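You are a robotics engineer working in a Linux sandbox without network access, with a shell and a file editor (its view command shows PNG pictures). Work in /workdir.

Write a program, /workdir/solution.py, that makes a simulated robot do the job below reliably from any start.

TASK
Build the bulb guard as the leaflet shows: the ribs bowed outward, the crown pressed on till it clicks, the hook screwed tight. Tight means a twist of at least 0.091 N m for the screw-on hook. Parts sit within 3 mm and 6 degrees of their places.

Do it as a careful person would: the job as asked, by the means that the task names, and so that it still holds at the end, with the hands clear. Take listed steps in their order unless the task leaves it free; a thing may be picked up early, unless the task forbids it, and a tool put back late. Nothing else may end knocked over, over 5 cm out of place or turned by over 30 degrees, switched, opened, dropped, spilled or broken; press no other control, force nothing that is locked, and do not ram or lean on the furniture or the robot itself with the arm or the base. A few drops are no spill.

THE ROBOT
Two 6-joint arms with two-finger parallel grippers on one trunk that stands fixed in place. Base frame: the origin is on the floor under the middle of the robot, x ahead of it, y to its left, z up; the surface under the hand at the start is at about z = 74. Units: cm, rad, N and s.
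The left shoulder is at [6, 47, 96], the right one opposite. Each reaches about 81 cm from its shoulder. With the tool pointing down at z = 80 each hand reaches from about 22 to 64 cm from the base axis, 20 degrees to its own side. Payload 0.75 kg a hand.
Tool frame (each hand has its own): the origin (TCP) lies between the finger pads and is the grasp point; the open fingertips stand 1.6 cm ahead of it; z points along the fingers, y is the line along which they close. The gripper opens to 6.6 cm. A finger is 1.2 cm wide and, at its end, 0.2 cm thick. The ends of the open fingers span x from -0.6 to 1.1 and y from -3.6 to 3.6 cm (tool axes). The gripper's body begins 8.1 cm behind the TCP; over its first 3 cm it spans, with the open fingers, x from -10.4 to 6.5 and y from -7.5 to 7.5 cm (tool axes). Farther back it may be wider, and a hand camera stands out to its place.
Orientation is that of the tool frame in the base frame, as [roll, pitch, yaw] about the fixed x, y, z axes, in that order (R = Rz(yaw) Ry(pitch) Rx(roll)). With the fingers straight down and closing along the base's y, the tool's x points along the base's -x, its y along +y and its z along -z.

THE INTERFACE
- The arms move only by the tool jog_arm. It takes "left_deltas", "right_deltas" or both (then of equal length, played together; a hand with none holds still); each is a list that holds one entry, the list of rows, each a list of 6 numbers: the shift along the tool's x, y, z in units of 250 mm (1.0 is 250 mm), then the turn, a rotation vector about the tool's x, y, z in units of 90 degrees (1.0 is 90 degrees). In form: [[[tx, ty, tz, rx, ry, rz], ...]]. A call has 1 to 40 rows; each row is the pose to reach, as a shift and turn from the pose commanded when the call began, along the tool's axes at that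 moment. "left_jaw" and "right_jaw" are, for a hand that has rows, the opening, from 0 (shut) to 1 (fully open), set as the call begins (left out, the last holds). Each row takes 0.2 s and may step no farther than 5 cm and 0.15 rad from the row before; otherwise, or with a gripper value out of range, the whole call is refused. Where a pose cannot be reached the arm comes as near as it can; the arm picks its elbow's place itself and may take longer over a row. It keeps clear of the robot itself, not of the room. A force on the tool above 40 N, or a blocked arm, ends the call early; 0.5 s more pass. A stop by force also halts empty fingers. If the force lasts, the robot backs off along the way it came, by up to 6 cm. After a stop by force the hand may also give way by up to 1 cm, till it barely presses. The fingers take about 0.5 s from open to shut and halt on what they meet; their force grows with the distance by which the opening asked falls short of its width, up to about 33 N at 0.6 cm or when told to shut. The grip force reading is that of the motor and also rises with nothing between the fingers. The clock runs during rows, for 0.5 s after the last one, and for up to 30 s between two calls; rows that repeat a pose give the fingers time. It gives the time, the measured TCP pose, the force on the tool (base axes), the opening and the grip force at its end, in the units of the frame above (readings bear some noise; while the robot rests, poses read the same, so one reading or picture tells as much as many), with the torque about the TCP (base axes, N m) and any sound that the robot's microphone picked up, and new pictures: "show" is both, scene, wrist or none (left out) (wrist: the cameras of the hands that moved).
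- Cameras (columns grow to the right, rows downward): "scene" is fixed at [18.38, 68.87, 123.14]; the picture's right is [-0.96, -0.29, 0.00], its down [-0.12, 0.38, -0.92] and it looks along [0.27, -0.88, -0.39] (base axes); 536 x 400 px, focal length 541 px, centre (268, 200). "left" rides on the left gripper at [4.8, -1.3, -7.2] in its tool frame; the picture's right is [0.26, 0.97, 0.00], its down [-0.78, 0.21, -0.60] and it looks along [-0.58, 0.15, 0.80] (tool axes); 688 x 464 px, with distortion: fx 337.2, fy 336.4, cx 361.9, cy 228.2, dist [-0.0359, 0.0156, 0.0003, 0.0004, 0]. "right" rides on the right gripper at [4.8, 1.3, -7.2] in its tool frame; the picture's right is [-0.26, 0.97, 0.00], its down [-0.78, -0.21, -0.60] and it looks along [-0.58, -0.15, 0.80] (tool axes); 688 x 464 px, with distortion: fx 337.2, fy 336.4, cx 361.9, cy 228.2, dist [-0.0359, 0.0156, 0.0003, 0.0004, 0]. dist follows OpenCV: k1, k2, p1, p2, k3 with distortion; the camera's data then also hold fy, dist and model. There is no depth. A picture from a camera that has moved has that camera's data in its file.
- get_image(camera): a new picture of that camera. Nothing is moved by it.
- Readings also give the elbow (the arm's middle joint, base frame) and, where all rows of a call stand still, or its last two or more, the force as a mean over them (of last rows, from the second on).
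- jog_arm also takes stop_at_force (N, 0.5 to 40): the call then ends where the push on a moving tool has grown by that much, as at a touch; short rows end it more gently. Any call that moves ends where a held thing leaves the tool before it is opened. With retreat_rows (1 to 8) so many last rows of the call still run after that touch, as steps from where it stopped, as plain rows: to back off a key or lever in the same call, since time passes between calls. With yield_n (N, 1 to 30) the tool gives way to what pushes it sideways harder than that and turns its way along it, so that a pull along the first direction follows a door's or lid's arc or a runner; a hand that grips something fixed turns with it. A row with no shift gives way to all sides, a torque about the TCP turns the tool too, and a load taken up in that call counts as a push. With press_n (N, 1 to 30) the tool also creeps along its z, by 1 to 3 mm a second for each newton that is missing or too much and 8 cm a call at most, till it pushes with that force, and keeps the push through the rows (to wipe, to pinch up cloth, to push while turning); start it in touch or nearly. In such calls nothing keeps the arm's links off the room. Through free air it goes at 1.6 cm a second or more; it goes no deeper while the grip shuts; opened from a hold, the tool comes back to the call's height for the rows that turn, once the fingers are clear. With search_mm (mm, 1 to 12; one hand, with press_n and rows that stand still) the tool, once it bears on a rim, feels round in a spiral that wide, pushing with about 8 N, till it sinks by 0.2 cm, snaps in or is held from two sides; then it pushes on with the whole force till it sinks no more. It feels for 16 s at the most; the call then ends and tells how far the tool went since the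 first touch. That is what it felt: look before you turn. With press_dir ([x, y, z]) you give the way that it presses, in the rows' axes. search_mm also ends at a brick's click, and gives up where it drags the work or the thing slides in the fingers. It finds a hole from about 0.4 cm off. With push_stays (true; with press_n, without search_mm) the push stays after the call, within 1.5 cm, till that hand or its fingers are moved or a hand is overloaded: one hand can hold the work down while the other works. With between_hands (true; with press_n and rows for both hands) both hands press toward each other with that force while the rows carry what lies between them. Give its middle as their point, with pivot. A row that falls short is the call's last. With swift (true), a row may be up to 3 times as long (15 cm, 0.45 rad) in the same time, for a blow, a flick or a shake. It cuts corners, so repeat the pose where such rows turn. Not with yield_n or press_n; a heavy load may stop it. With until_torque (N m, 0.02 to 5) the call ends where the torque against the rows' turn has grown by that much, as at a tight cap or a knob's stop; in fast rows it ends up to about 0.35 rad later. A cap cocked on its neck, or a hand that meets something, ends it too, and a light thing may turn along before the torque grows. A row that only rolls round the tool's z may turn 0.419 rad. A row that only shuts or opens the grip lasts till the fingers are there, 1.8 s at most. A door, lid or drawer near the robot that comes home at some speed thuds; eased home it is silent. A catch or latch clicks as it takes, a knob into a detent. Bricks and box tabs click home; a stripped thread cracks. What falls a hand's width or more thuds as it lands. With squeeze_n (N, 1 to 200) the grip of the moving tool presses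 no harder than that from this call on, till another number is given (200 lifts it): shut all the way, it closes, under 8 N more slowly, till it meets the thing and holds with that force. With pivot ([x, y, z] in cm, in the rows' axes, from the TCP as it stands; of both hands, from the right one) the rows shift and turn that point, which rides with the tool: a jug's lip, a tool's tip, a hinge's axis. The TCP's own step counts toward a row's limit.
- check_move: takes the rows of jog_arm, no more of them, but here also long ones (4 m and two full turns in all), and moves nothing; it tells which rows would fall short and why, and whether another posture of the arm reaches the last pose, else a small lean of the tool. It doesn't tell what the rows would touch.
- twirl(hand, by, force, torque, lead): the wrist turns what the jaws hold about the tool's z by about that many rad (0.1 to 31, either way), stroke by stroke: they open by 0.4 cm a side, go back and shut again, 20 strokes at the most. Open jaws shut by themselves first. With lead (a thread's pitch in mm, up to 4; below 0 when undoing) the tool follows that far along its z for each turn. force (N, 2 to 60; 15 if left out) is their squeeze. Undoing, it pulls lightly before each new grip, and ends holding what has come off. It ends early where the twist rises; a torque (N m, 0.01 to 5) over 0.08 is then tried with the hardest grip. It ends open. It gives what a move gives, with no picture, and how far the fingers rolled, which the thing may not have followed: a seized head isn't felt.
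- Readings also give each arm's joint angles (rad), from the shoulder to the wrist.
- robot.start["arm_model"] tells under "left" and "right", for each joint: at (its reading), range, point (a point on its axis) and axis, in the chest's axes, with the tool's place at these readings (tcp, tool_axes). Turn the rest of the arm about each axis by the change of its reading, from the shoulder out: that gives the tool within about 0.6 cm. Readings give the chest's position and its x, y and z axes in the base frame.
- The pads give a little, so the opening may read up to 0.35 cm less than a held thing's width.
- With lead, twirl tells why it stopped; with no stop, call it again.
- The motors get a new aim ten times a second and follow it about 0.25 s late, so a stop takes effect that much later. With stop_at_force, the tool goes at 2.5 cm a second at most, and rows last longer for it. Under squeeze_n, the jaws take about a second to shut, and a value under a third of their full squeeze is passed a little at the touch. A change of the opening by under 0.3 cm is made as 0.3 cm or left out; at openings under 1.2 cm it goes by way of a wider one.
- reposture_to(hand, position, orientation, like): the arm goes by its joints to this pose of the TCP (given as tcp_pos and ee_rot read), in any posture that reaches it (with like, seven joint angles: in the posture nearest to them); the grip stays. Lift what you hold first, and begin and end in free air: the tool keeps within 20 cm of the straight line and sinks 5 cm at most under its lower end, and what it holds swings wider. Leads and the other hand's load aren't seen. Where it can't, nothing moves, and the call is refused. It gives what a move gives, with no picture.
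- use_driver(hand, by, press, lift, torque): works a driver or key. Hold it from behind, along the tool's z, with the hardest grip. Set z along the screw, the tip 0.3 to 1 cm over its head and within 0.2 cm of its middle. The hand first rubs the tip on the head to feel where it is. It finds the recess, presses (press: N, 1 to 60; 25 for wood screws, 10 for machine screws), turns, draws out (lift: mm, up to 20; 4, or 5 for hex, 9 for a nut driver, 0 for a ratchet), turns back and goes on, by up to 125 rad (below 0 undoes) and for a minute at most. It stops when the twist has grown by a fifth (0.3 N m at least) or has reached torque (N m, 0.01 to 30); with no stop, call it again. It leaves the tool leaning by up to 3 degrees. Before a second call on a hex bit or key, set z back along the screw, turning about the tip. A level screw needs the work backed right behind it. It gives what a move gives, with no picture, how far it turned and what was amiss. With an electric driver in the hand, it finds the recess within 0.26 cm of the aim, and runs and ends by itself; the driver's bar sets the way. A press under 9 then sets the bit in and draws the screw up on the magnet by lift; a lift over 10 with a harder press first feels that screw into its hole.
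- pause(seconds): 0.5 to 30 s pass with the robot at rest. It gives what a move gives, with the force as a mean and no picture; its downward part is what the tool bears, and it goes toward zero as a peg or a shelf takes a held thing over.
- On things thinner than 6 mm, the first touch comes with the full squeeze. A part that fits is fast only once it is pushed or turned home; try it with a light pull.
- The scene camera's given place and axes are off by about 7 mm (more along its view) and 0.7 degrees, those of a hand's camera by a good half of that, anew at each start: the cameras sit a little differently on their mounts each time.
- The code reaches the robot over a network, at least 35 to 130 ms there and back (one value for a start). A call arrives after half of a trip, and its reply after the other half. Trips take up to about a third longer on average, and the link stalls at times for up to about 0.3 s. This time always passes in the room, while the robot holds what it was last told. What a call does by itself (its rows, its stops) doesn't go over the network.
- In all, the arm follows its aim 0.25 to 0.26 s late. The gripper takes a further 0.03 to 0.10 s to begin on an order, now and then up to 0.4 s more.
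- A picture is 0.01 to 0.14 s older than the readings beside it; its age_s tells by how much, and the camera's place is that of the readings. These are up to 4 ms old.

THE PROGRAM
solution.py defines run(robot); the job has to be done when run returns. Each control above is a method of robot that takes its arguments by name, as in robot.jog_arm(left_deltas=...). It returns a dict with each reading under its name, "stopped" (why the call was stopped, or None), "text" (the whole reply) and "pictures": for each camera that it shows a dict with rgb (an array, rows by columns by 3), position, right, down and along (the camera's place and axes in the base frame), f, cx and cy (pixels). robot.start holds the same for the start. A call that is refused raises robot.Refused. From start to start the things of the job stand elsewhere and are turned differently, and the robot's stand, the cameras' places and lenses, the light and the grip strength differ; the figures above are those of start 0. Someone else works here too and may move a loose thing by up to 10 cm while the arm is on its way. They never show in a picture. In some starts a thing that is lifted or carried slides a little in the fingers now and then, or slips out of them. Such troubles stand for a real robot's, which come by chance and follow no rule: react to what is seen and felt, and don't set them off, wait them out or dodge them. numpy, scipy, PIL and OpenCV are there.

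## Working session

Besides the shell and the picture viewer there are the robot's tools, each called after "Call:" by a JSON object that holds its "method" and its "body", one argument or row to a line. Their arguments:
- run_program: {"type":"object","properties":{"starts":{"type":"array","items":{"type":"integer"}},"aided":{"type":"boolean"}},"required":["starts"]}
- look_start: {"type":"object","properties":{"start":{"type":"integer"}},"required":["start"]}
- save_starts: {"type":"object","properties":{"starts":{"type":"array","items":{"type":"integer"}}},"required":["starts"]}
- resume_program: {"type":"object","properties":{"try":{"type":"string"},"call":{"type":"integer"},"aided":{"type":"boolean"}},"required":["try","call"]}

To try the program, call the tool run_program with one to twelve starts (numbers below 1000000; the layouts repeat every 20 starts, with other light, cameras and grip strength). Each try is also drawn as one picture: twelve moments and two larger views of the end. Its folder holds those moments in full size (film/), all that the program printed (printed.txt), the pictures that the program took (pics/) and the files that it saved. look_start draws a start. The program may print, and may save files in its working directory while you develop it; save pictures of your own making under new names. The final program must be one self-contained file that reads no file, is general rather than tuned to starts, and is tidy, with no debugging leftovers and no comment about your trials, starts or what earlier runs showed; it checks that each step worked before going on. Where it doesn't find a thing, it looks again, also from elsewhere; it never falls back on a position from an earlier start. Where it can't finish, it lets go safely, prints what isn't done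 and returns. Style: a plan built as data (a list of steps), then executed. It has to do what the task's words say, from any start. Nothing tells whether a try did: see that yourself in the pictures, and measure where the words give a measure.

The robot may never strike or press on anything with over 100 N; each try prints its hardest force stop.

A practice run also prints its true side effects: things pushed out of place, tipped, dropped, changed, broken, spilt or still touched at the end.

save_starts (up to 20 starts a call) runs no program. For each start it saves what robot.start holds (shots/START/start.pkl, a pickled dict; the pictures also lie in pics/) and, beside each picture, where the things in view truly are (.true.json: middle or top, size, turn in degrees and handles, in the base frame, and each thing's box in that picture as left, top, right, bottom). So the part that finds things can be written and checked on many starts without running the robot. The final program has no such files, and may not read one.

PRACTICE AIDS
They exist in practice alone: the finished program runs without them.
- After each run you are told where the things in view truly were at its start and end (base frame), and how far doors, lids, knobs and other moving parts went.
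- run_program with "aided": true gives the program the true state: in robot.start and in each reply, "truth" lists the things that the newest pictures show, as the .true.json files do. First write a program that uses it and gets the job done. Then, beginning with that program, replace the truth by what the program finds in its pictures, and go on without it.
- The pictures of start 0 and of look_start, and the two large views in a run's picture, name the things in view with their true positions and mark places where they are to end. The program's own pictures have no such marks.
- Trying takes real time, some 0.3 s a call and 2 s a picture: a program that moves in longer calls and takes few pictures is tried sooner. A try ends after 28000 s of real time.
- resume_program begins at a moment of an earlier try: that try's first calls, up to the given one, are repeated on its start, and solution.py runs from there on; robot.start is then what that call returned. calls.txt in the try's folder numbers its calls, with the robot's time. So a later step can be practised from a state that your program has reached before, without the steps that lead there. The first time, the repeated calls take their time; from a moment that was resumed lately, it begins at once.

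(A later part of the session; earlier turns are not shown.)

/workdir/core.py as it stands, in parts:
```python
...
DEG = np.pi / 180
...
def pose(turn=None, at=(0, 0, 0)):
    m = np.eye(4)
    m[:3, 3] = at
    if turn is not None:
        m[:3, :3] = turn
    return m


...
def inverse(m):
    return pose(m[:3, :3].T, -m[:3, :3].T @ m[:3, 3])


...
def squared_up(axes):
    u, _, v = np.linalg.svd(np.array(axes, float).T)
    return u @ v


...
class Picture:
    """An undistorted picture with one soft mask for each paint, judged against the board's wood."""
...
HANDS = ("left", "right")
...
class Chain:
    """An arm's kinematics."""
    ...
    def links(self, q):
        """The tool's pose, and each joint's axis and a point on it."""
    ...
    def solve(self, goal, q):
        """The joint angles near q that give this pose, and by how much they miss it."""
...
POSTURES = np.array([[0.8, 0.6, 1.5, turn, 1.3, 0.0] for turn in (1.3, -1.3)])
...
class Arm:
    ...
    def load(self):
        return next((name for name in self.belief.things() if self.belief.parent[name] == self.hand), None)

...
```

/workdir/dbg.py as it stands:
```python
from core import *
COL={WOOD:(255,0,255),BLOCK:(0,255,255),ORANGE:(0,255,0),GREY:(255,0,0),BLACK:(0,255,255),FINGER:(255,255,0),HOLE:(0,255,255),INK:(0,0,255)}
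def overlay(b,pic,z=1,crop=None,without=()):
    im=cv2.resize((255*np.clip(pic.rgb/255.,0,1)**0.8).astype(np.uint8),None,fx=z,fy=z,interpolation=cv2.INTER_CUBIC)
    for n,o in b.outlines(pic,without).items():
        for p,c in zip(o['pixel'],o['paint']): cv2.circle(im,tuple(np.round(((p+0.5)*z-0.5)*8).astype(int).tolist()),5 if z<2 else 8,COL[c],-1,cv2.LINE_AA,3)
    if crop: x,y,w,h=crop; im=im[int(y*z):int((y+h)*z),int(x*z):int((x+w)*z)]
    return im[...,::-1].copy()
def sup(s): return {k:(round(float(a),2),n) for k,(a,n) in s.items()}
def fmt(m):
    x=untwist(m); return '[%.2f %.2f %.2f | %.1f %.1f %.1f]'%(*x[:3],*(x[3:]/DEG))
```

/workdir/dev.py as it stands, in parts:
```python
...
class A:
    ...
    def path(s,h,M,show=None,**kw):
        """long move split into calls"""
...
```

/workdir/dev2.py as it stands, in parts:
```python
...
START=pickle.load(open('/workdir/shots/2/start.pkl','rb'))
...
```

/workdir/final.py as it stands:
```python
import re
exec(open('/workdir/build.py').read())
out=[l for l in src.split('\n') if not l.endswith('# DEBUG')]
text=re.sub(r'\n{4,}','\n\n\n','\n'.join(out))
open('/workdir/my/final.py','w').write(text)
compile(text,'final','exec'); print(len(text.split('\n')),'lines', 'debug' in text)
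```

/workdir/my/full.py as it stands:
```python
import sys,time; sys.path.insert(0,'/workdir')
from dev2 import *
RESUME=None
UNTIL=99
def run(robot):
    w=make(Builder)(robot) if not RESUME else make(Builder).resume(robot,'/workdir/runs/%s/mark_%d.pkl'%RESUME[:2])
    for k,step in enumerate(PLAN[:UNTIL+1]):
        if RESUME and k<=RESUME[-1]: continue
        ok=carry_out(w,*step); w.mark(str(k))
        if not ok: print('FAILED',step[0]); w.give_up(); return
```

```bash
cd /workdir; grep -n "class Chain" -A62 src/*.py | cut -d- -f3- | head -90; cat runs/071_start241/pics/804_left.json; ls runs/071_start241 | head -20; ls runs/071_start243/pics | tail -30 | grep json
```

```text
src/c_belief.py:8:class Chain:
    """An arm's kinematics."""

    def __init__(self, model, chest):
        self.zero, self.limits = np.array(model["at"])[JOINTS], np.array(model["range"])[JOINTS]
        self.points = np.array(model["point"])[JOINTS] + chest
        self.axes = np.array(model["axis"])[JOINTS]
        self.axes /= np.linalg.norm(self.axes, axis=1)[:, None]
        self.tool = pose(squared_up(model["tool_axes"]), np.add(model["tcp"], chest))
        self.reach = np.linalg.norm(self.points[[2, 4]] - self.points[[1, 2]], axis=1).sum()
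        self.wrist = apply(inverse(self.tool), self.points[4])
        self.roll = np.eye(6)[5] * np.sign(self.axes[5] @ self.tool[:3, 2])

    def links(self, q):
        """The tool's pose, and each joint's axis and a point on it."""
        turn, at, axes, points = np.eye(3), np.zeros(3), [], []
        for axis, point, angle in zip(self.axes, self.points, q - self.zero):
            axes.append(turn @ axis)
            points.append(turn @ point + at)
            turn = turn @ rotation(axis * angle)
            at = points[-1] - turn @ point
        return pose(turn, at) @ self.tool, np.array(axes), np.array(points)

    def forward(self, q):
        return self.links(q)[0]

    def solve(self, goal, q):
        """The joint angles near q that give this pose, and by how much they miss it."""
        scale = np.array([1, 1, 1, 20, 20, 20.0])
        for _ in range(30):
            tool, axes, points = self.links(q)
            turn = Rotation.from_matrix(goal[:3, :3] @ tool[:3, :3].T).as_rotvec()
            error = np.r_[goal[:3, 3] - tool[:3, 3], turn] * scale
            if np.linalg.norm(error) < 1e-3:
                break
            slope = np.c_[np.cross(axes, tool[:3, 3] - points), axes].T * scale[:, None]
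            step = np.linalg.solve(slope.T @ slope + 0.05 * np.eye(6), slope.T @ error)
            q = q + step / max(1, np.abs(step).max() / 0.4)
            q = np.r_[np.clip(q, *self.limits.T)[:5], wrapped(q[5], 2 * np.pi)]
        return q, np.linalg.norm(error)


class Belief:
    """A tree of frames with one joint covariance (a Kalman filter).

    "left joints" holds that arm's encoder offsets, "left" is its true tool frame and carries
    "left camera" and whatever the hand holds.
    """

    def __init__(self, chains):
        self.chains, self.angles, self.opening = chains, {}, {}
        self.parent, self.local, self.block, self.cov = {}, {}, {}, np.zeros((0, 0))
        self.missing = set()
        for hand in HANDS:
            self.put(hand + " joints", None, np.zeros(6), np.full(6, 2.5 * DEG))
            self.put(hand, hand + " joints", np.eye(4), WOBBLE)

    def put(self, name, parent, local, sigma):
        """Sets a frame afresh, forgetting what was known of it."""
        if name not in self.block:
            self.block[name] = slice(len(self.cov), len(self.cov) + 6)
            self.cov = np.pad(self.cov, (0, 6))
        block = self.block[name]
{"position": [48.25, 5.32, 85.83], "right": [0.311, 0.0534, 0.9489], "down": [-0.3356, 0.9403, 0.0571], "along": [-0.8892, -0.3361, 0.3105], "f": 337.2, "cx": 361.9, "cy": 228.2, "fy": 336.4, "dist": [-0.0359, 0.0156, 0.0003, 0.0004, 0], "model": "radial", "age_s": 0.037}calls.txt
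film
film.png
pics
printed.txt
solution.py
861_left.json
873_left.json
876_left.json
877_right.json
889_left.json
892_left.json
893_right.json
898_left.json
899_right.json
902_left.json
903_right.json
906_left.json
907_right.json
910_left.json
911_right.json
```

```bash
cd /workdir; cat > my/ik71.py <<'EOF'
import sys; sys.path.insert(0,'/workdir')
from dev2 import *
import glob
for st,hands in ((241,['left','right']),(243,['right','left'])):
  for hand in hands:
    ch=Chain(START['arm_model'][hand],START['chest position'])
    cam0=Picture(START['pictures'][hand],hand+' camera')
    tool0=pose(Rotation.from_euler('xyz',START[hand+'_ee_rot']).as_matrix(),START[hand+'_tcp_pos'])
    mount=inverse(tool0)@cam0.read
    print(st,hand,'limits',ch.limits.T if st==241 and hand=='left' else '', 'reach',ch.reach)
    fs=sorted(glob.glob('runs/071_start%d/pics/*_%s.json'%(st,hand)),key=lambda f:int(f.split('/')[-1].split('_')[0]))
    for f in fs[-22:]:
        j=json.load(open(f)); cam=pose(squared_up([j['right'],j['down'],j['along']]),j['position'])
        tool=cam@inverse(mount)
        sols=[]
        for seed in POSTURES:
            q,miss=ch.solve(tool,seed)
            if miss<0.3:
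                p=ch.links(q)[2]
                sols.append((q,ch.reach-np.linalg.norm(p[4]-p[1])))
        print(f.split('/')[-1],tool[:3,3],'z',tool[:3,2],*[ '%s st %.2f'%(q,s) for q,s in sols[:1]])
EOF
python3 my/ik71.py
```

```text
241 left limits [[-3.05 -1.82  0.03 -3.05 -1.83 -3.05]
 [ 3.05  1.22  3.11  3.05  2.2   3.05]] reach 60.58481479285091
473_left.json [34.95  1.88 98.03] z [ 0.1  -0.08 -0.99] [ 1.02  0.57  1.01 -0.04  1.45 -0.28] st 4.89
500_left.json [22.36  5.32 95.2 ] z [ 0.67 -0.4  -0.63] [ 1.48  0.11  2.08 -1.2   0.74  1.53] st 24.82
504_left.json [22.33  5.29 95.26] z [ 0.67 -0.4  -0.63] [ 1.48  0.11  2.07 -1.2   0.74  1.53] st 24.80
513_left.json [22.33  5.23 95.35] z [ 0.67 -0.4  -0.62] [ 1.48  0.11  2.07 -1.2   0.74  1.53] st 24.74
609_left.json [41.    5.04 87.99] z [-0.51 -0.86 -0.06] [0.5  0.97 1.27 1.5  1.56 2.44] st 8.54
613_left.json [39.72  2.3  88.21] z [-0.5  -0.86 -0.05] [0.56 0.98 1.27 1.55 1.51 2.45] st 8.49
617_left.json [38.7   0.5  88.19] z [-0.5  -0.86 -0.05] [0.6  0.98 1.26 1.58 1.48 2.44] st 8.44
628_left.json [38.85  0.49 88.61] z [-0.5  -0.86 -0.05] [0.6  0.97 1.26 1.57 1.48 2.44] st 8.32
633_left.json [38.81  0.45 88.63] z [-0.5  -0.86 -0.05] [0.6  0.97 1.26 1.57 1.48 2.43] st 8.33
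636_left.json [38.86  0.53 88.55] z [-0.5  -0.86 -0.06] [0.6  0.97 1.26 1.57 1.48 2.44] st 8.34
639_left.json [38.84  0.56 88.55] z [-0.5  -0.86 -0.06] [0.6  0.97 1.26 1.57 1.48 2.43] st 8.36
643_left.json [38.82  0.56 88.55] z [-0.5  -0.86 -0.06] [0.6  0.97 1.26 1.57 1.48 2.43] st 8.37
647_left.json [38.8   0.55 88.55] z [-0.5  -0.86 -0.06] [0.6  0.97 1.26 1.57 1.48 2.43] st 8.38
660_left.json [39.29  0.75 88.54] z [-0.51 -0.86 -0.01] [0.59 1.   1.23 1.6  1.52 2.44] st 7.85
685_left.json [39.62  1.07 88.57] z [-0.51 -0.86  0.04] [0.58 1.03 1.2  1.63 1.56 2.43] st 7.49
710_left.json [39.83  1.42 88.62] z [-0.52 -0.85  0.08] [0.57 1.06 1.18 1.66 1.6  2.42] st 7.26
735_left.json [40.14  1.65 88.54] z [-0.51 -0.85  0.13] [0.57 1.09 1.16 1.69 1.63 2.42] st 6.91
767_left.json [40.27  1.99 88.51] z [-0.52 -0.84  0.17] [0.56 1.11 1.15 1.71 1.67 2.43] st 6.72
791_left.json [40.13  1.87 88.83] z [-0.52 -0.84  0.17] [0.57 1.1  1.15 1.71 1.67 2.42] st 6.75
796_left.json [40.46  2.04 88.53] z [-0.52 -0.83  0.2 ] [0.56 1.13 1.12 1.73 1.69 2.44] st 6.38
800_left.json [40.45  2.   88.57] z [-0.52 -0.83  0.21] [0.56 1.13 1.12 1.74 1.69 2.44] st 6.36
804_left.json [40.57  2.05 88.48] z [-0.51 -0.83  0.22] [0.56 1.14 1.11 1.75 1.7  2.45] st 6.28
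241 right limits  reach 60.583154405357874
644_right.json [37.74 -3.19 94.5 ] z [ 0.05  0.01 -1.  ] [ 0.96  0.68  0.93 -0.04  1.5   2.65] st 4.08
648_right.json [37.78 -3.18 94.05] z [ 0.04 -0.   -1.  ] [ 0.96  0.69  0.92 -0.04  1.5   2.65] st 3.98
657_right.json [37.85 -3.22 94.32] z [ 0.04 -0.01 -1.  ] [ 0.96  0.69  0.91 -0.04  1.52 -0.49] st 3.83
661_right.json [37.89 -3.16 94.51] z [ 0.05 -0.   -1.  ] [ 0.96  0.69  0.9  -0.04  1.52 -0.49] st 3.76
670_right.json [38.46 -2.73 94.09] z [ 0.02 -0.01 -1.  ] [ 0.95  0.75  0.82 -0.03  1.57 -0.94] st 2.93
682_right.json [38.26 -2.85 94.4 ] z [ 0.02 -0.01 -1.  ] [ 0.95  0.74  0.82 -0.02  1.58 -0.93] st 2.89
686_right.json [38.29 -2.84 94.6 ] z [ 0.02 -0.01 -1.  ] [ 0.95  0.74  0.81 -0.02  1.58 -0.93] st 2.86
696_right.json [38.73 -2.44 94.15] z [ 0.02 -0.01 -1.  ] [ 0.94  0.77  0.77 -0.02  1.59 -0.93] st 2.49
707_right.json [38.48 -2.5  94.2 ] z [ 0.01 -0.01 -1.  ] [ 0.94  0.77  0.77 -0.01  1.61 -0.94] st 2.44
711_right.json [38.52 -2.41 94.39] z [ 0.01 -0.01 -1.  ] [ 0.95  0.78  0.76 -0.01  1.61 -0.94] st 2.38
721_right.json [38.93 -1.98 93.8 ] z [ 0.01 -0.01 -1.  ] [ 0.94  0.81  0.71 -0.01  1.62 -0.94] st 2.00
732_right.json [38.66 -1.89 93.88] z [ 0.02 -0.02 -1.  ] [ 0.95  0.81  0.72 -0.03  1.62 -0.94] st 2.04
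736_right.json [38.67 -1.92 93.92] z [ 0.02 -0.02 -1.  ] [ 0.95  0.81  0.72 -0.03  1.62 -0.94] st 2.05
745_right.json [39.02 -1.49 93.82] z [ 0.02 -0.   -1.  ] [ 0.95  0.83  0.68 -0.02  1.62 -0.94] st 1.78
754_right.json [38.86 -1.58 94.19] z [ 0.01 -0.   -1.  ] [ 0.95  0.83  0.67 -0.01  1.65 -0.94] st 1.66
764_right.json [38.76 -1.52 93.92] z [ 0.01 -0.01 -1.  ] [ 0.95  0.83  0.67 -0.02  1.64 -0.95] st 1.71
768_right.json [38.75 -1.55 93.92] z [ 0.01 -0.01 -1.  ] [ 0.95  0.83  0.67 -0.02  1.64 -0.95] st 1.72
777_right.json [39.18 -1.16 93.78] z [ 0.01 -0.   -1.  ] [ 0.95  0.86  0.61 -0.01  1.66 -0.95] st 1.31
792_right.json [ 38.74  -1.23 101.35] z [ 0.06  0.05 -1.  ] [ 0.96  0.84  0.4  -0.02  1.82  0.27] st 0.32
797_right.json [ 38.71  -1.23 102.04] z [ 0.07  0.06 -1.  ] [ 0.96  0.83  0.39 -0.02  1.82  0.26] st 0.30
801_right.json [ 38.72  -1.23 102.26] z [ 0.07  0.07 -1.  ] [ 0.96  0.83  0.38 -0.02  1.83  0.26] st 0.27
805_right.json [ 38.72  -1.23 102.32] z [ 0.07  0.07 -1.  ] [ 0.96  0.83  0.38 -0.02  1.83  0.26] st 0.27
243 right limits  reach 60.583154405357874
675_right.json [34.62  0.03 92.18] z [ 0.08  0.23 -0.97] [ 1.    0.57  1.23  0.06  1.12 -0.17] st 7.85
682_right.json [34.44 -0.24 95.3 ] z [ 0.08  0.23 -0.97] [ 1.    0.53  1.18  0.06  1.2  -0.17] st 7.16
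711_right.json [40.45 -7.99 90.33] z [-0.6   0.8   0.02] [0.46 0.97 1.26 1.47 1.73 2.49] st 8.32
715_right.json [38.66 -5.47 89.62] z [-0.59  0.81  0.02] [0.52 0.96 1.29 1.52 1.67 2.47] st 8.91
719_right.json [37.65 -3.89 89.9 ] z [-0.59  0.81  0.02] [0.56 0.96 1.3  1.54 1.64 2.47] st 9.01
731_right.json [37.57 -3.91 90.64] z [-0.59  0.8   0.02] [0.56 0.94 1.31 1.54 1.64 2.48] st 9.13
737_right.json [37.52 -3.81 90.69] z [-0.59  0.8   0.02] [0.56 0.94 1.31 1.54 1.64 2.48] st 9.09
741_right.json [37.56 -3.91 90.59] z [-0.6   0.8   0.01] [0.56 0.94 1.3  1.53 1.64 2.48] st 9.08
744_right.json [37.61 -3.88 90.6 ] z [-0.59  0.8   0.01] [0.56 0.94 1.3  1.53 1.64 2.49] st 9.06
749_right.json [37.63 -3.84 90.68] z [-0.6   0.8   0.01] [0.56 0.94 1.3  1.53 1.64 2.49] st 9.01
753_right.json [37.63 -3.83 90.74] z [-0.6   0.8   0.01] [0.56 0.94 1.3  1.53 1.64 2.49] st 8.99
765_right.json [37.67 -4.72 90.34] z [-0.59  0.8   0.07] [0.54 0.96 1.32 1.57 1.69 2.45] st 9.25
779_right.json [38.5  -4.87 90.61] z [-0.59  0.8   0.11] [0.53 0.98 1.28 1.59 1.71 2.45] st 8.68
783_right.json [39.14 -5.25 90.32] z [-0.58  0.8   0.15] [0.52 1.02 1.25 1.62 1.75 2.47] st 8.21
814_right.json [39.52 -5.45 90.29] z [-0.58  0.8   0.18] [0.52 1.04 1.23 1.64 1.77 2.46] st 7.96
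839_right.json [40.1  -5.95 90.18] z [-0.57  0.8   0.21] [0.51 1.06 1.22 1.66 1.79 2.47] st 7.73
877_right.json [40.45 -6.41 90.41] z [-0.56  0.79  0.26] [0.5  1.08 1.2  1.69 1.83 2.45] st 7.49
893_right.json [40.95 -7.06 90.22] z [-0.55  0.77  0.32] [0.49 1.12 1.17 1.74 1.88 2.45] st 7.02
899_right.json [40.96 -7.04 90.26] z [-0.55  0.77  0.32] [0.49 1.12 1.17 1.74 1.88 2.45] st 6.99
903_right.json [41.31 -7.14 90.26] z [-0.55  0.77  0.34] [0.49 1.14 1.15 1.76 1.89 2.47] st 6.78
907_right.json [41.59 -7.26 90.21] z [-0.54  0.76  0.36] [0.49 1.15 1.13 1.77 1.9  2.48] st 6.53
911_right.json [41.73 -7.47 90.12] z [-0.54  0.76  0.37] [0.48 1.16 1.12 1.78 1.91 2.48] st 6.37
243 left limits  reach 60.58481479285091
761_left.json [33.81  0.75 94.85] z [-0.01 -0.06 -1.  ] [1.01 0.66 0.96 0.04 1.48 0.57] st 4.34
764_left.json [33.84  0.68 94.97] z [-0.01 -0.07 -1.  ] [1.01 0.66 0.95 0.04 1.48 0.57] st 4.28
775_left.json [34.25 -0.18 94.02] z [-0.03 -0.02 -1.  ] [1.02 0.76 0.8  0.04 1.58 0.95] st 2.74
778_left.json [34.21 -0.22 94.11] z [-0.03 -0.02 -1.  ] [1.02 0.76 0.8  0.04 1.58 0.95] st 2.73
782_left.json [34.22 -0.25 94.2 ] z [-0.03 -0.02 -1.  ] [1.02 0.76 0.8  0.04 1.58 0.95] st 2.73
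792_left.json [35.56 -0.8  94.76] z [-0.01 -0.05 -1.  ] [1.   0.79 0.72 0.04 1.59 0.93] st 2.06
801_left.json [35.58 -0.68 93.93] z [-0.04 -0.02 -1.  ] [1.   0.84 0.65 0.04 1.66 0.94] st 1.56
810_left.json [35.63 -0.61 94.02] z [-0.04 -0.02 -1.  ] [1.   0.84 0.66 0.04 1.65 0.94] st 1.61
813_left.json [35.62 -0.6  94.06] z [-0.04 -0.02 -1.  ] [1.   0.84 0.66 0.04 1.65 0.94] st 1.61
824_left.json [35.91 -0.68 94.18] z [-0.03 -0.02 -1.  ] [1.   0.85 0.63 0.04 1.67 0.94] st 1.42
835_left.json [35.88 -0.78 94.84] z [-0.03 -0.02 -1.  ] [1.   0.85 0.6  0.03 1.68 0.94] st 1.26
838_left.json [35.88 -0.8  94.91] z [-0.02 -0.02 -1.  ] [1.   0.85 0.6  0.03 1.68 0.94] st 1.26
850_left.json [36.38 -1.17 93.29] z [-0.03 -0.01 -1.  ] [1.   0.9  0.56 0.03 1.68 0.95] st 1.01
861_left.json [36.44 -1.5  93.95] z [-0.02 -0.03 -1.  ] [1.   0.89 0.55 0.03 1.68 0.94] st 0.96
873_left.json [36.5  -1.21 93.99] z [-0.04 -0.   -1.  ] [0.99 0.96 0.43 0.04 1.78 0.96] st 0.41
876_left.json [36.49 -1.21 94.04] z [-0.04 -0.01 -1.  ] [0.99 0.96 0.43 0.04 1.78 0.96] st 0.41
889_left.json [36.96 -1.37 95.43] z [-0.03 -0.02 -1.  ] [0.99 1.01 0.27 0.04 1.85 0.95] st 0.04
892_left.json [36.94 -1.33 94.87] z [-0.04 -0.02 -1.  ] [0.99 1.01 0.3  0.04 1.84 0.95] st 0.08
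898_left.json [36.76 -1.02 99.02] z [ 0.01 -0.08 -1.  ] [0.99 0.87 0.43 0.04 1.77 0.97] st 0.43
902_left.json [36.72 -1.03 99.17] z [ 0.01 -0.08 -1.  ] [0.99 0.86 0.43 0.04 1.77 0.97] st 0.42
906_left.json [36.71 -1.02 99.3 ] z [ 0.01 -0.08 -1.  ] [0.99 0.86 0.43 0.04 1.77 0.97] st 0.42
910_left.json [36.7  -1.03 99.39] z [ 0.01 -0.09 -1.  ] [0.99 0.86 0.43 0.04 1.77 0.97] st 0.41
```

```bash
cd /workdir; cat > my/drift.py <<'EOF'
import sys; sys.path.insert(0,'/workdir')
from dev2 import *
import glob
ch={h:Chain(START['arm_model'][h],START['chest position']) for h in HANDS}
mount={}
for hand in HANDS:
    cam0=Picture(START['pictures'][hand],hand+' camera')
    tool0=pose(Rotation.from_euler('xyz',START[hand+'_ee_rot']).as_matrix(),START[hand+'_tcp_pos'])
    mount[hand]=inverse(tool0)@cam0.read
for d in sorted(sum([glob.glob('runs/%s_start*'%r) for r in sys.argv[1:]],[])):
  for hand in HANDS:
    fs=sorted(glob.glob(d+'/pics/*_%s.json'%hand),key=lambda f:int(f.split('/')[-1].split('_')[0]))
    rows=[]
    for f in fs:
        j=json.load(open(f)); tool=pose(squared_up([j['right'],j['down'],j['along']]),j['position'])@inverse(mount[hand])
        if abs(tool[2,1])>0.85 and 86<tool[2,3]<94:
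            q=min((ch[hand].solve(tool,s) for s in POSTURES),key=lambda r:r[1])[0]
            rows.append((int(f.split('/')[-1].split('_')[0]),tool,q))
    if len(rows)>3:
        a=rows[3]; b=rows[-1]
        print(d[5:],hand[0],'n',len(rows),'at',a[1][:3,3].round(1),'z',a[1][:2,2].round(1),'moved',(b[1][:3,3]-a[1][:3,3]).round(1),'pitch %.0f->%.0f'%(np.arcsin(a[1][2,2])/DEG,np.arcsin(b[1][2,2])/DEG),'roll %.0f->%.0f'%(np.arcsin(a[1][2,0])/DEG,np.arcsin(b[1][2,0])/DEG),'q1 %.2f->%.2f'%(a[2][1],b[2][1]),'q4 %.2f'%a[2][4])
EOF
python3 my/drift.py 071 063 064 065; ls runs | cut -c1-3 | uniq -c | tail -14 | tr '\n' ' '; grep -l "^level" runs/*/debug.txt | tail -12
```

```text
063_start220 l n 14 at [36.4  2.6 90.2] z [-0.5 -0.9] moved [ 1.1  0.3 -0.3] pitch 0->7 roll -0->1 q1 0.88->0.96 q4 1.53
063_start221 l n 21 at [38.5  0.4 88.6] z [-0.5 -0.9] moved [ 2.4  0.2 -0.2] pitch -3->7 roll 4->3 q1 0.95->1.00 q4 1.46
063_start222 l n 15 at [35.9  5.6 90.6] z [-0.5 -0.9] moved [ 1.8 -0.6 -0.1] pitch 2->6 roll -1->-0 q1 0.83->0.92 q4 1.59
063_start223 r n 12 at [37.1 -5.  90.5] z [-0.4  0.9] moved [ 0.5 -0.3  0.1] pitch 1->5 roll -0->-1 q1 0.81->0.86 q4 1.50
063_start224 l n 13 at [38.   3.7 90.6] z [-0.5 -0.9] moved [ 1.7  0.5 -0.2] pitch 2->6 roll 5->6 q1 0.89->0.96 q4 1.55
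063_start225 r n 14 at [37.3 -4.1 91.4] z [-0.5  0.9] moved [ 0.3 -1.  -0.3] pitch 4->10 roll 4->3 q1 0.87->0.92 q4 1.58
063_start226 l n 18 at [38.2  3.9 90.3] z [-0.5 -0.9] moved [ 1.7 -0.   0. ] pitch 2->6 roll -1->4 q1 0.92->1.00 q4 1.59
063_start227 r n 14 at [35.8 -5.5 90. ] z [-0.4  0.9] moved [ 0.3 -1.  -0.3] pitch -0->8 roll 3->2 q1 0.76->0.84 q4 1.45
063_start228 l n 12 at [36.7  3.9 89.1] z [-0.5 -0.9] moved [1.6 0.5 0.1] pitch -2->4 roll -2->2 q1 0.86->0.92 q4 1.50
063_start229 l n 15 at [34.3  3.1 89.3] z [-0.6 -0.8] moved [ 1.8  0.9 -0.3] pitch -2->7 roll 1->2 q1 0.86->0.97 q4 1.53
064_start210 l n 15 at [39.8  0.3 89. ] z [-0.4 -0.9] moved [ 1.2  1.9 -0.1] pitch -2->10 roll 1->5 q1 0.91->1.01 q4 1.37
065_start230 l n 15 at [39.6  0.2 89.1] z [-0.3 -0.9] moved [1.6 0.2 0. ] pitch -2->8 roll -0->5 q1 0.89->1.00 q4 1.35
065_start232 l n 15 at [37.4  3.1 88.5] z [-0.4 -0.9] moved [ 1.4  0.2 -0.1] pitch -3->7 roll 3->-0 q1 0.87->0.99 q4 1.45
065_start233 l n 15 at [36.5  2.7 90.2] z [-0.5 -0.8] moved [ 2.1  1.6 -0.4] pitch 0->9 roll -2->-0 q1 0.90->0.99 q4 1.57
065_start234 l n 14 at [41.5  1.2 90.3] z [-0.4 -0.9] moved [ 1.9  1.  -0.4] pitch 2->12 roll 2->-1 q1 0.95->1.08 q4 1.46
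065_start235 l n 20 at [37.4  3.1 89.4] z [-0.4 -0.9] moved [ 4.5  1.  -0.1] pitch -2->16 roll -0->-5 q1 0.85->1.08 q4 1.45
065_start236 l n 33 at [37.   2.2 90.2] z [-0.5 -0.8] moved [ 0.2  3.3 -4.1] pitch 1->-14 roll 1->-2 q1 0.93->0.72 q4 1.57
065_start237 l n 14 at [39.4  4.4 90.7] z [-0.4 -0.9] moved [ 1.1  0.9 -0.2] pitch 3->11 roll -0->-0 q1 0.87->0.96 q4 1.52
065_start238 l n 14 at [34.5  6.2 90.4] z [-0.4 -0.9] moved [ 0.5  1.  -0.3] pitch 1->9 roll -2->-2 q1 0.74->0.83 q4 1.49
065_start239 l n 15 at [38.5  2.9 90.2] z [-0.5 -0.9] moved [ 1.7  0.2 -0.3] pitch 1->10 roll -3->-1 q1 0.94->1.07 q4 1.57
071_start240 l n 12 at [36.   2.  90.1] z [-0.6 -0.8] moved [ 0.7 -0.1  0.1] pitch 1->7 roll -0->2 q1 0.91->0.98 q4 1.57
071_start241 l n 18 at [38.8  0.5 88.6] z [-0.5 -0.9] moved [ 1.7  1.6 -0.1] pitch -3->12 roll 3->1 q1 0.97->1.14 q4 1.48
071_start242 l n 13 at [37.   5.2 90.7] z [-0.6 -0.8] moved [ 1.8  0.4 -0.3] pitch 2->8 roll -1->1 q1 0.89->0.99 q4 1.63
071_start243 r n 20 at [37.6 -3.9 90.6] z [-0.6  0.8] moved [ 4.2 -3.6 -0.5] pitch 1->21 roll -1->1 q1 0.94->1.16 q4 1.64
071_start244 l n 14 at [37.9  4.2 90.6] z [-0.4 -0.9] moved [ 1.8  1.5 -0.2] pitch 1->10 roll 5->6 q1 0.85->0.95 q4 1.53
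071_start245 r n 16 at [36.3 -3.9 91.5] z [-0.5  0.9] moved [ 0.9 -0.8 -0.4] pitch 4->14 roll -4->-2 q1 0.86->0.97 q4 1.60
071_start246 l n 14 at [36.7  4.3 90.2] z [-0.4 -0.9] moved [2.5 1.8 0.1] pitch 2->13 roll -2->-3 q1 0.82->0.94 q4 1.50
071_start247 r n 18 at [35.1 -3.9 89.9] z [-0.4  0.9] moved [-0.3 -2.  -0. ] pitch -0->15 roll 3->2 q1 0.80->0.92 q4 1.48
071_start248 l n 17 at [36.5  2.5 89.2] z [-0.5 -0.9] moved [ 2.9  1.7 -0.3] pitch -3->11 roll -2->3 q1 0.86->1.03 q4 1.47
071_start249 l n 17 at [33.3  2.1 89.4] z [-0.5 -0.8] moved [ 1.3  0.2 -0. ] pitch -2->14 roll 1->2 q1 0.84->1.01 q4 1.50
      3 058       3 059      10 060       5 061      10 062      10 063       1 064      10 065       1 066       1 067       1 068       1 069       1 070      10 071 runs/062_start219/debug.txt
runs/064_start210/debug.txt
runs/065_start230/debug.txt
runs/065_start232/debug.txt
runs/065_start233/debug.txt
runs/065_start234/debug.txt
runs/065_start235/debug.txt
runs/065_start236/debug.txt
runs/065_start237/debug.txt
runs/065_start238/debug.txt
runs/065_start239/debug.txt
runs/069_start231/debug.txt
```

```bash
cd /workdir; for s in 235 234 233; do echo == $s; grep -E "^(level|regrip|pull|rolled|strokes)" runs/065_start$s/debug.txt | cut -c1-150; done
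```

```text
== 235
rolled [ 0.   -0.04 -0.2 ] 1.16 snap
pull 0 0.59 3.12 3.12
level [ 0.    0.   -0.01  0.9  -0.6   0.  ] [-0.09  0.08] call 630
regrip [ 0.03  0.02 -0.16 -0.71  3.88 -0.02]
level [ 0.    0.    0.12  2.49 -1.58  0.03] [-0.09  0.08] call 642
level [ 0.    0.    0.02  0.94  0.08 -0.  ] [-0.09  0.08] call 646
regrip [ 0.23 -0.76  0.42 -0.92  0.52 -0.  ]
level [ 0.    0.    0.09  1.97 -0.84  0.01] [-0.09  0.08] call 655
level [ 0.    0.    0.05  1.58 -0.11  0.  ] [-0.09  0.08] call 659
regrip [ 0.14 -0.44  0.12 -0.47  0.55 -0.  ]
level [ 0.    0.    0.14  2.74 -1.03  0.02] [-0.09  0.08] call 668
level [ 0.    0.    0.05  1.3   0.03 -0.  ] [-0.09  0.08] call 672
regrip [ 0.05 -0.51  0.05 -1.24  1.56 -0.02]
level [ 0.    0.    0.1   1.9  -0.19  0.  ] [-0.09  0.08] call 681
regrip [ 0.25  0.13  0.32 -0.65  1.1  -0.01]
level [ 0.    0.    0.14  2.48 -0.24  0.01] [-0.09  0.08] call 691
level [ 0.    0.    0.03  0.72  0.07 -0.  ] [-0.09  0.08] call 695
regrip [-0.1  -0.65  0.47 -0.3   0.62 -0.  ]
level [ 0.    0.    0.06  1.29  0.24 -0.  ] [-0.09  0.08] call 706
regrip [ 0.24  0.04  0.1  -1.01  1.57 -0.01]
level [ 0.    0.    0.09  1.66 -0.28  0.  ] [-0.09  0.08] call 715
regrip [ 0.17  0.04  0.03 -0.03  0.54 -0.  ]
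level [ 0.    0.    0.11  2.   -0.34  0.01] [-0.09  0.08] call 724
level [ 0.    0.    0.04  0.68 -0.07  0.  ] [-0.09  0.08] call 728
regrip [ 0.09 -0.54 -0.13  0.53  0.44  0.  ]
level [ 0.    0.    0.09  1.67 -0.2   0.  ] [-0.09  0.08] call 737
regrip [-0.03  0.02 -0.13 -0.09  0.68 -0.  ]
level [ 0.    0.    0.14  2.46 -0.58  0.01] [-0.09  0.08] call 745
level [ 0.    0.    0.04  0.7  -0.02  0.  ] [-0.09  0.08] call 749
regrip [-0.17 -0.75  0.43  0.02  1.01  0.  ]
strokes 10 2.32
level [ 0.    0.    0.34  2.84 -4.8   0.12] [-0.09  0.08] call 770
level [ 0.    0.    0.04  0.68  0.29 -0.  ] [-0.09  0.08] call 774
level [ 0.    0.    0.05  0.94 -0.51  0.  ] [-0.09  0.08] call 778
level [ 0.    0.    0.04  0.61 -0.36  0.  ] [-0.09  0.08] call 782
level [ 0.    0.    0.02  0.48 -0.07  0.  ] [-0.09  0.08] call 786
== 234
rolled [-0.    0.02 -0.28] 0.86 snap
pull 1 0.48 3.04 3.04
level [ 0.    0.    0.11  1.03 -1.36  0.01] [-0.09 -0.04] call 668
regrip [ 0.03  0.06 -0.21 -1.8   2.01 -0.03]
level [ 0.    0.    0.15  2.43 -1.71  0.04] [-0.09 -0.04] call 677
level [ 0.    0.   -0.01  0.32  0.1  -0.  ] [-0.09 -0.04] call 681
regrip [ 0.25 -0.82  0.82 -0.49  0.31 -0.  ]
level [ 0.    0.    0.04  1.46 -0.28  0.  ] [-0.09 -0.04] call 690
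regrip [ 0.13  0.05  0.17 -0.35 -0.06  0.  ]
level [ 0.    0.    0.08  2.29 -0.55  0.01] [-0.09 -0.04] call 699
level [ 0.    0.   -0.05  0.24  0.28 -0.  ] [-0.09 -0.04] call 703
regrip [-0.   -0.51  0.57 -0.07 -0.    0.  ]
level [ 0.    0.   -0.02  0.95 -0.13  0.  ] [-0.09 -0.04] call 712
regrip [ 0.14  0.09  0.86 -0.27 -0.31  0.  ]
level [ 0.    0.   -0.    1.45 -0.48  0.01] [-0.09 -0.04] call 722
regrip [ 0.2   0.    0.31  0.61 -1.09 -0.01]
level [ 0.    0.    0.02  1.72 -0.36  0.01] [-0.09 -0.04] call 732
regrip [ 0.37 -0.21  0.57  0.47  0.15  0.  ]
level [ 0.    0.    0.02  1.76 -0.38  0.01] [-0.09 -0.04] call 742
regrip [ 0.18 -0.07  0.55  0.68 -0.25 -0.  ]
level [ 0.    0.    0.04  2.16 -0.42  0.01] [-0.09 -0.04] call 751
level [ 0.    0.   -0.06  0.11  0.16 -0.  ] [-0.09 -0.04] call 755
regrip [-0.06 -0.67  0.46  1.22 -0.27 -0.  ]
level [ 0.    0.   -0.02  1.15 -0.15  0.  ] [-0.09 -0.04] call 765
regrip [ 0.1   0.11  0.1  -0.16 -0.19  0.  ]
level [ 0.    0.   -0.    1.69 -0.21  0.  ] [-0.09 -0.04] call 774
regrip [ 0.16  0.12  0.4  -0.05 -0.01  0.  ]
strokes 10 2.34
level [ 0.    0.    0.11  2.6  -1.41  0.03] [-0.09 -0.04] call 791
level [ 0.    0.   -0.08 -0.35 -0.01 -0.  ] [-0.09 -0.04] call 795
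== 233
rolled [ 0.02 -0.01 -0.26] 1.1 snap
pull 0 0.65 3.08 3.09
level [ 0.    0.    0.05  0.75 -1.66  0.01] [ 0.01 -0.01] call 551
regrip [ 0.04 -0.02 -0.16 -2.05  2.9  -0.05]
level [ 0.    0.    0.07  1.26 -1.94  0.02] [ 0.01 -0.01] call 561
level [ 0.    0.   -0.    0.67 -0.25  0.  ] [ 0.01 -0.01] call 565
regrip [-0.05 -0.56  0.01 -0.52  0.48 -0.  ]
level [ 0.    0.    0.07  1.23 -2.09  0.02] [ 0.01 -0.01] call 576
level [ 0.    0.   -0.01  0.3  -0.54  0.  ] [ 0.01 -0.01] call 580
regrip [-0.15 -0.51  0.57 -1.64  1.02 -0.01]
level [ 0.    0.    0.03  0.34 -1.53  0.  ] [ 0.01 -0.01] call 591
regrip [ 0.06  0.1   0.01 -0.42  0.28 -0.  ]
level [ 0.    0.    0.07  0.42 -2.1   0.01] [ 0.01 -0.01] call 599
level [ 0.    0.   -0.02  0.44 -0.35  0.  ] [ 0.01 -0.01] call 603
regrip [ 0.03 -0.64  0.19 -0.62  0.45 -0.  ]
level [ 0.    0.    0.03  1.08 -1.27  0.01] [ 0.01 -0.01] call 612
regrip [ 0.15  0.03  0.11 -1.21  0.83 -0.01]
level [ 0.    0.    0.06  0.67 -1.71  0.01] [ 0.01 -0.01] call 621
regrip [ 0.03  0.06  0.4  -0.16  0.26 -0.  ]
level [ 0.    0.    0.09  0.73 -2.13  0.01] [ 0.01 -0.01] call 632
level [ 0.    0.   -0.02  0.45  0.01 -0.  ] [ 0.01 -0.01] call 636
regrip [-0.1  -0.7   0.44 -0.11  0.19 -0.  ]
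level [ 0.    0.    0.02  1.04 -0.7   0.01] [ 0.01 -0.01] call 647
regrip [ 0.1  -0.    0.12 -0.63  0.86 -0.  ]
level [ 0.    0.    0.04  0.66 -1.22  0.01] [ 0.01 -0.01] call 658
regrip [ 0.19  0.18  0.18 -0.51  0.73 -0.  ]
level [ 0.    0.    0.05  0.65 -1.31  0.01] [ 0.01 -0.01] call 668
regrip [ 0.15  0.08 -0.07 -0.54  0.99 -0.  ]
strokes 10 2.45
level [ 0.    0.    0.07  0.2  -1.66  0.  ] [ 0.01 -0.01] call 684
level [ 0.    0.   -0.02  0.08 -0.2   0.  ] [ 0.01 -0.01] call 688
```

```bash
cd /workdir; cat res.sh; cat build.py; cat ed.py; ls runs/065_start235/mark*; grep -o "M1[0-9]@[0-9]*" runs/065_start235/printed.txt runs/065_start233/printed.txt runs/065_start234/printed.txt| tr '\n' ' '; grep -E "^twists" runs/065_start235/debug.txt | cut -c1-200; ls my/*.py | tr '\n' ' '
```

```text
#!/bin/bash
# res.sh run mark until
sed "s/^RESUME=None/RESUME=('$1',$2)/; s/^UNTIL=99/UNTIL=${3:-99}/" my/full.py > solution.py
import glob
src='\n\n'.join(open(f).read() for f in sorted(glob.glob('/workdir/src/*.py')))
open('/workdir/core.py','w').write(src)
def sub(f,a,b,n=1):
    f='/workdir/src/'+{'a':'a_geometry','b':'b_pictures','c':'c_belief','d':'d_arm','e':'e_cell','f':'f_hands','g':'g_job','h':'h_plan'}.get(f,f)+'.py'
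    s=open(f).read(); assert s.count(a)>=1,(f,a); open(f,'w').write(s.replace(a,b) if n==0 else s.replace(a,b,n))
def rep(f,start,end,new):
    f='/workdir/src/'+{'a':'a_geometry','b':'b_pictures','c':'c_belief','d':'d_arm','e':'e_cell','f':'f_hands','g':'g_job','h':'h_plan'}.get(f,f)+'.py'
    s=open(f).read(); a=s.index(start); b=s.index(end,a+1) if end else len(s); open(f,'w').write(s[:a]+new+s[b:])
runs/065_start235/mark_10.pkl
runs/065_start235/mark_11.pkl
runs/065_start235/mark_12.pkl
runs/065_start235/mark_13.pkl
runs/065_start235/mark_14.pkl
runs/065_start235/mark_15.pkl
runs/065_start235/printed.txt:M10@494 runs/065_start235/printed.txt:M11@554 runs/065_start235/printed.txt:M12@621 runs/065_start235/printed.txt:M13@765 runs/065_start235/printed.txt:M14@792 runs/065_start235/printed.txt:M15@826 runs/065_start233/printed.txt:M10@415 runs/065_start233/printed.txt:M11@475 runs/065_start233/printed.txt:M12@542 runs/065_start233/printed.txt:M13@679 runs/065_start233/printed.txt:M14@694 runs/065_start233/printed.txt:M15@706 runs/065_start234/printed.txt:M10@463 runs/065_start234/printed.txt:M11@559 runs/065_start234/printed.txt:M12@657 runs/065_start234/printed.txt:M13@786 runs/065_start234/printed.txt:M14@801 runs/065_start234/printed.txt:M15@813 twists [0.03 0.02] -0.44
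twists [0.02 0.04] -0.8
twists [0.05 0.02] -0.78
twists [0.01 0.03] -0.78
twists [0.05 0.04] -0.78
twists [0.02 0.05] -0.78
twists [0.03 0.02] -0.79
twists [-0.01  0.04] -0.77
twists [0.04 0.03] -0.78
twists [0.07 0.  ] -0.78
twists [0.06 0.02] -0.78
twists [0.13 0.17 0.18 0.24 0.31]
my/core_065.py my/drift.py my/drop2.py my/drops.py my/drops3.py my/e60.py my/e61.py my/e62.py my/e63.py my/e64.py my/e65.py my/e66.py my/e67.py my/e70.py my/e71.py my/e72.py my/e73.py my/e74.py my/e75.py my/e76.py my/f_job_old.py my/final.py my/final_063.py my/final_071.py my/full.py my/ik71.py my/mouth.py my/offfit.py my/pinchstat.py my/r221.py my/r231.py my/retrace.py my/sabot.py my/sinkstat.py my/sinkstat2.py my/t231.py my/t231b.py my/t231c.py my/t236.py my/t_lean.py my/t_lean2.py my/unused.py 
```

```bash
cd /workdir; tail -45 my/full.py; cat build.py | head; ls -la build.py final.py full.py job*.py 2>/dev/null; grep -rn "full.py" *.py *.sh | head
```

```text
import sys,time; sys.path.insert(0,'/workdir')
from dev2 import *
RESUME=None
UNTIL=99
def run(robot):
    w=make(Builder)(robot) if not RESUME else make(Builder).resume(robot,'/workdir/runs/%s/mark_%d.pkl'%RESUME[:2])
    for k,step in enumerate(PLAN[:UNTIL+1]):
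        if RESUME and k<=RESUME[-1]: continue
        ok=carry_out(w,*step); w.mark(str(k))
        if not ok: print('FAILED',step[0]); w.give_up(); return
import glob
src='\n\n'.join(open(f).read() for f in sorted(glob.glob('/workdir/src/*.py')))
open('/workdir/core.py','w').write(src)
-rw-r--r-- 1 agent agent 132 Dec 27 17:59 build.py
-rw-r--r-- 1 agent agent 287 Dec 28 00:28 final.py
res.sh:3:sed "s/^RESUME=None/RESUME=('$1',$2)/; s/^UNTIL=99/UNTIL=${3:-99}/" my/full.py > solution.py
```

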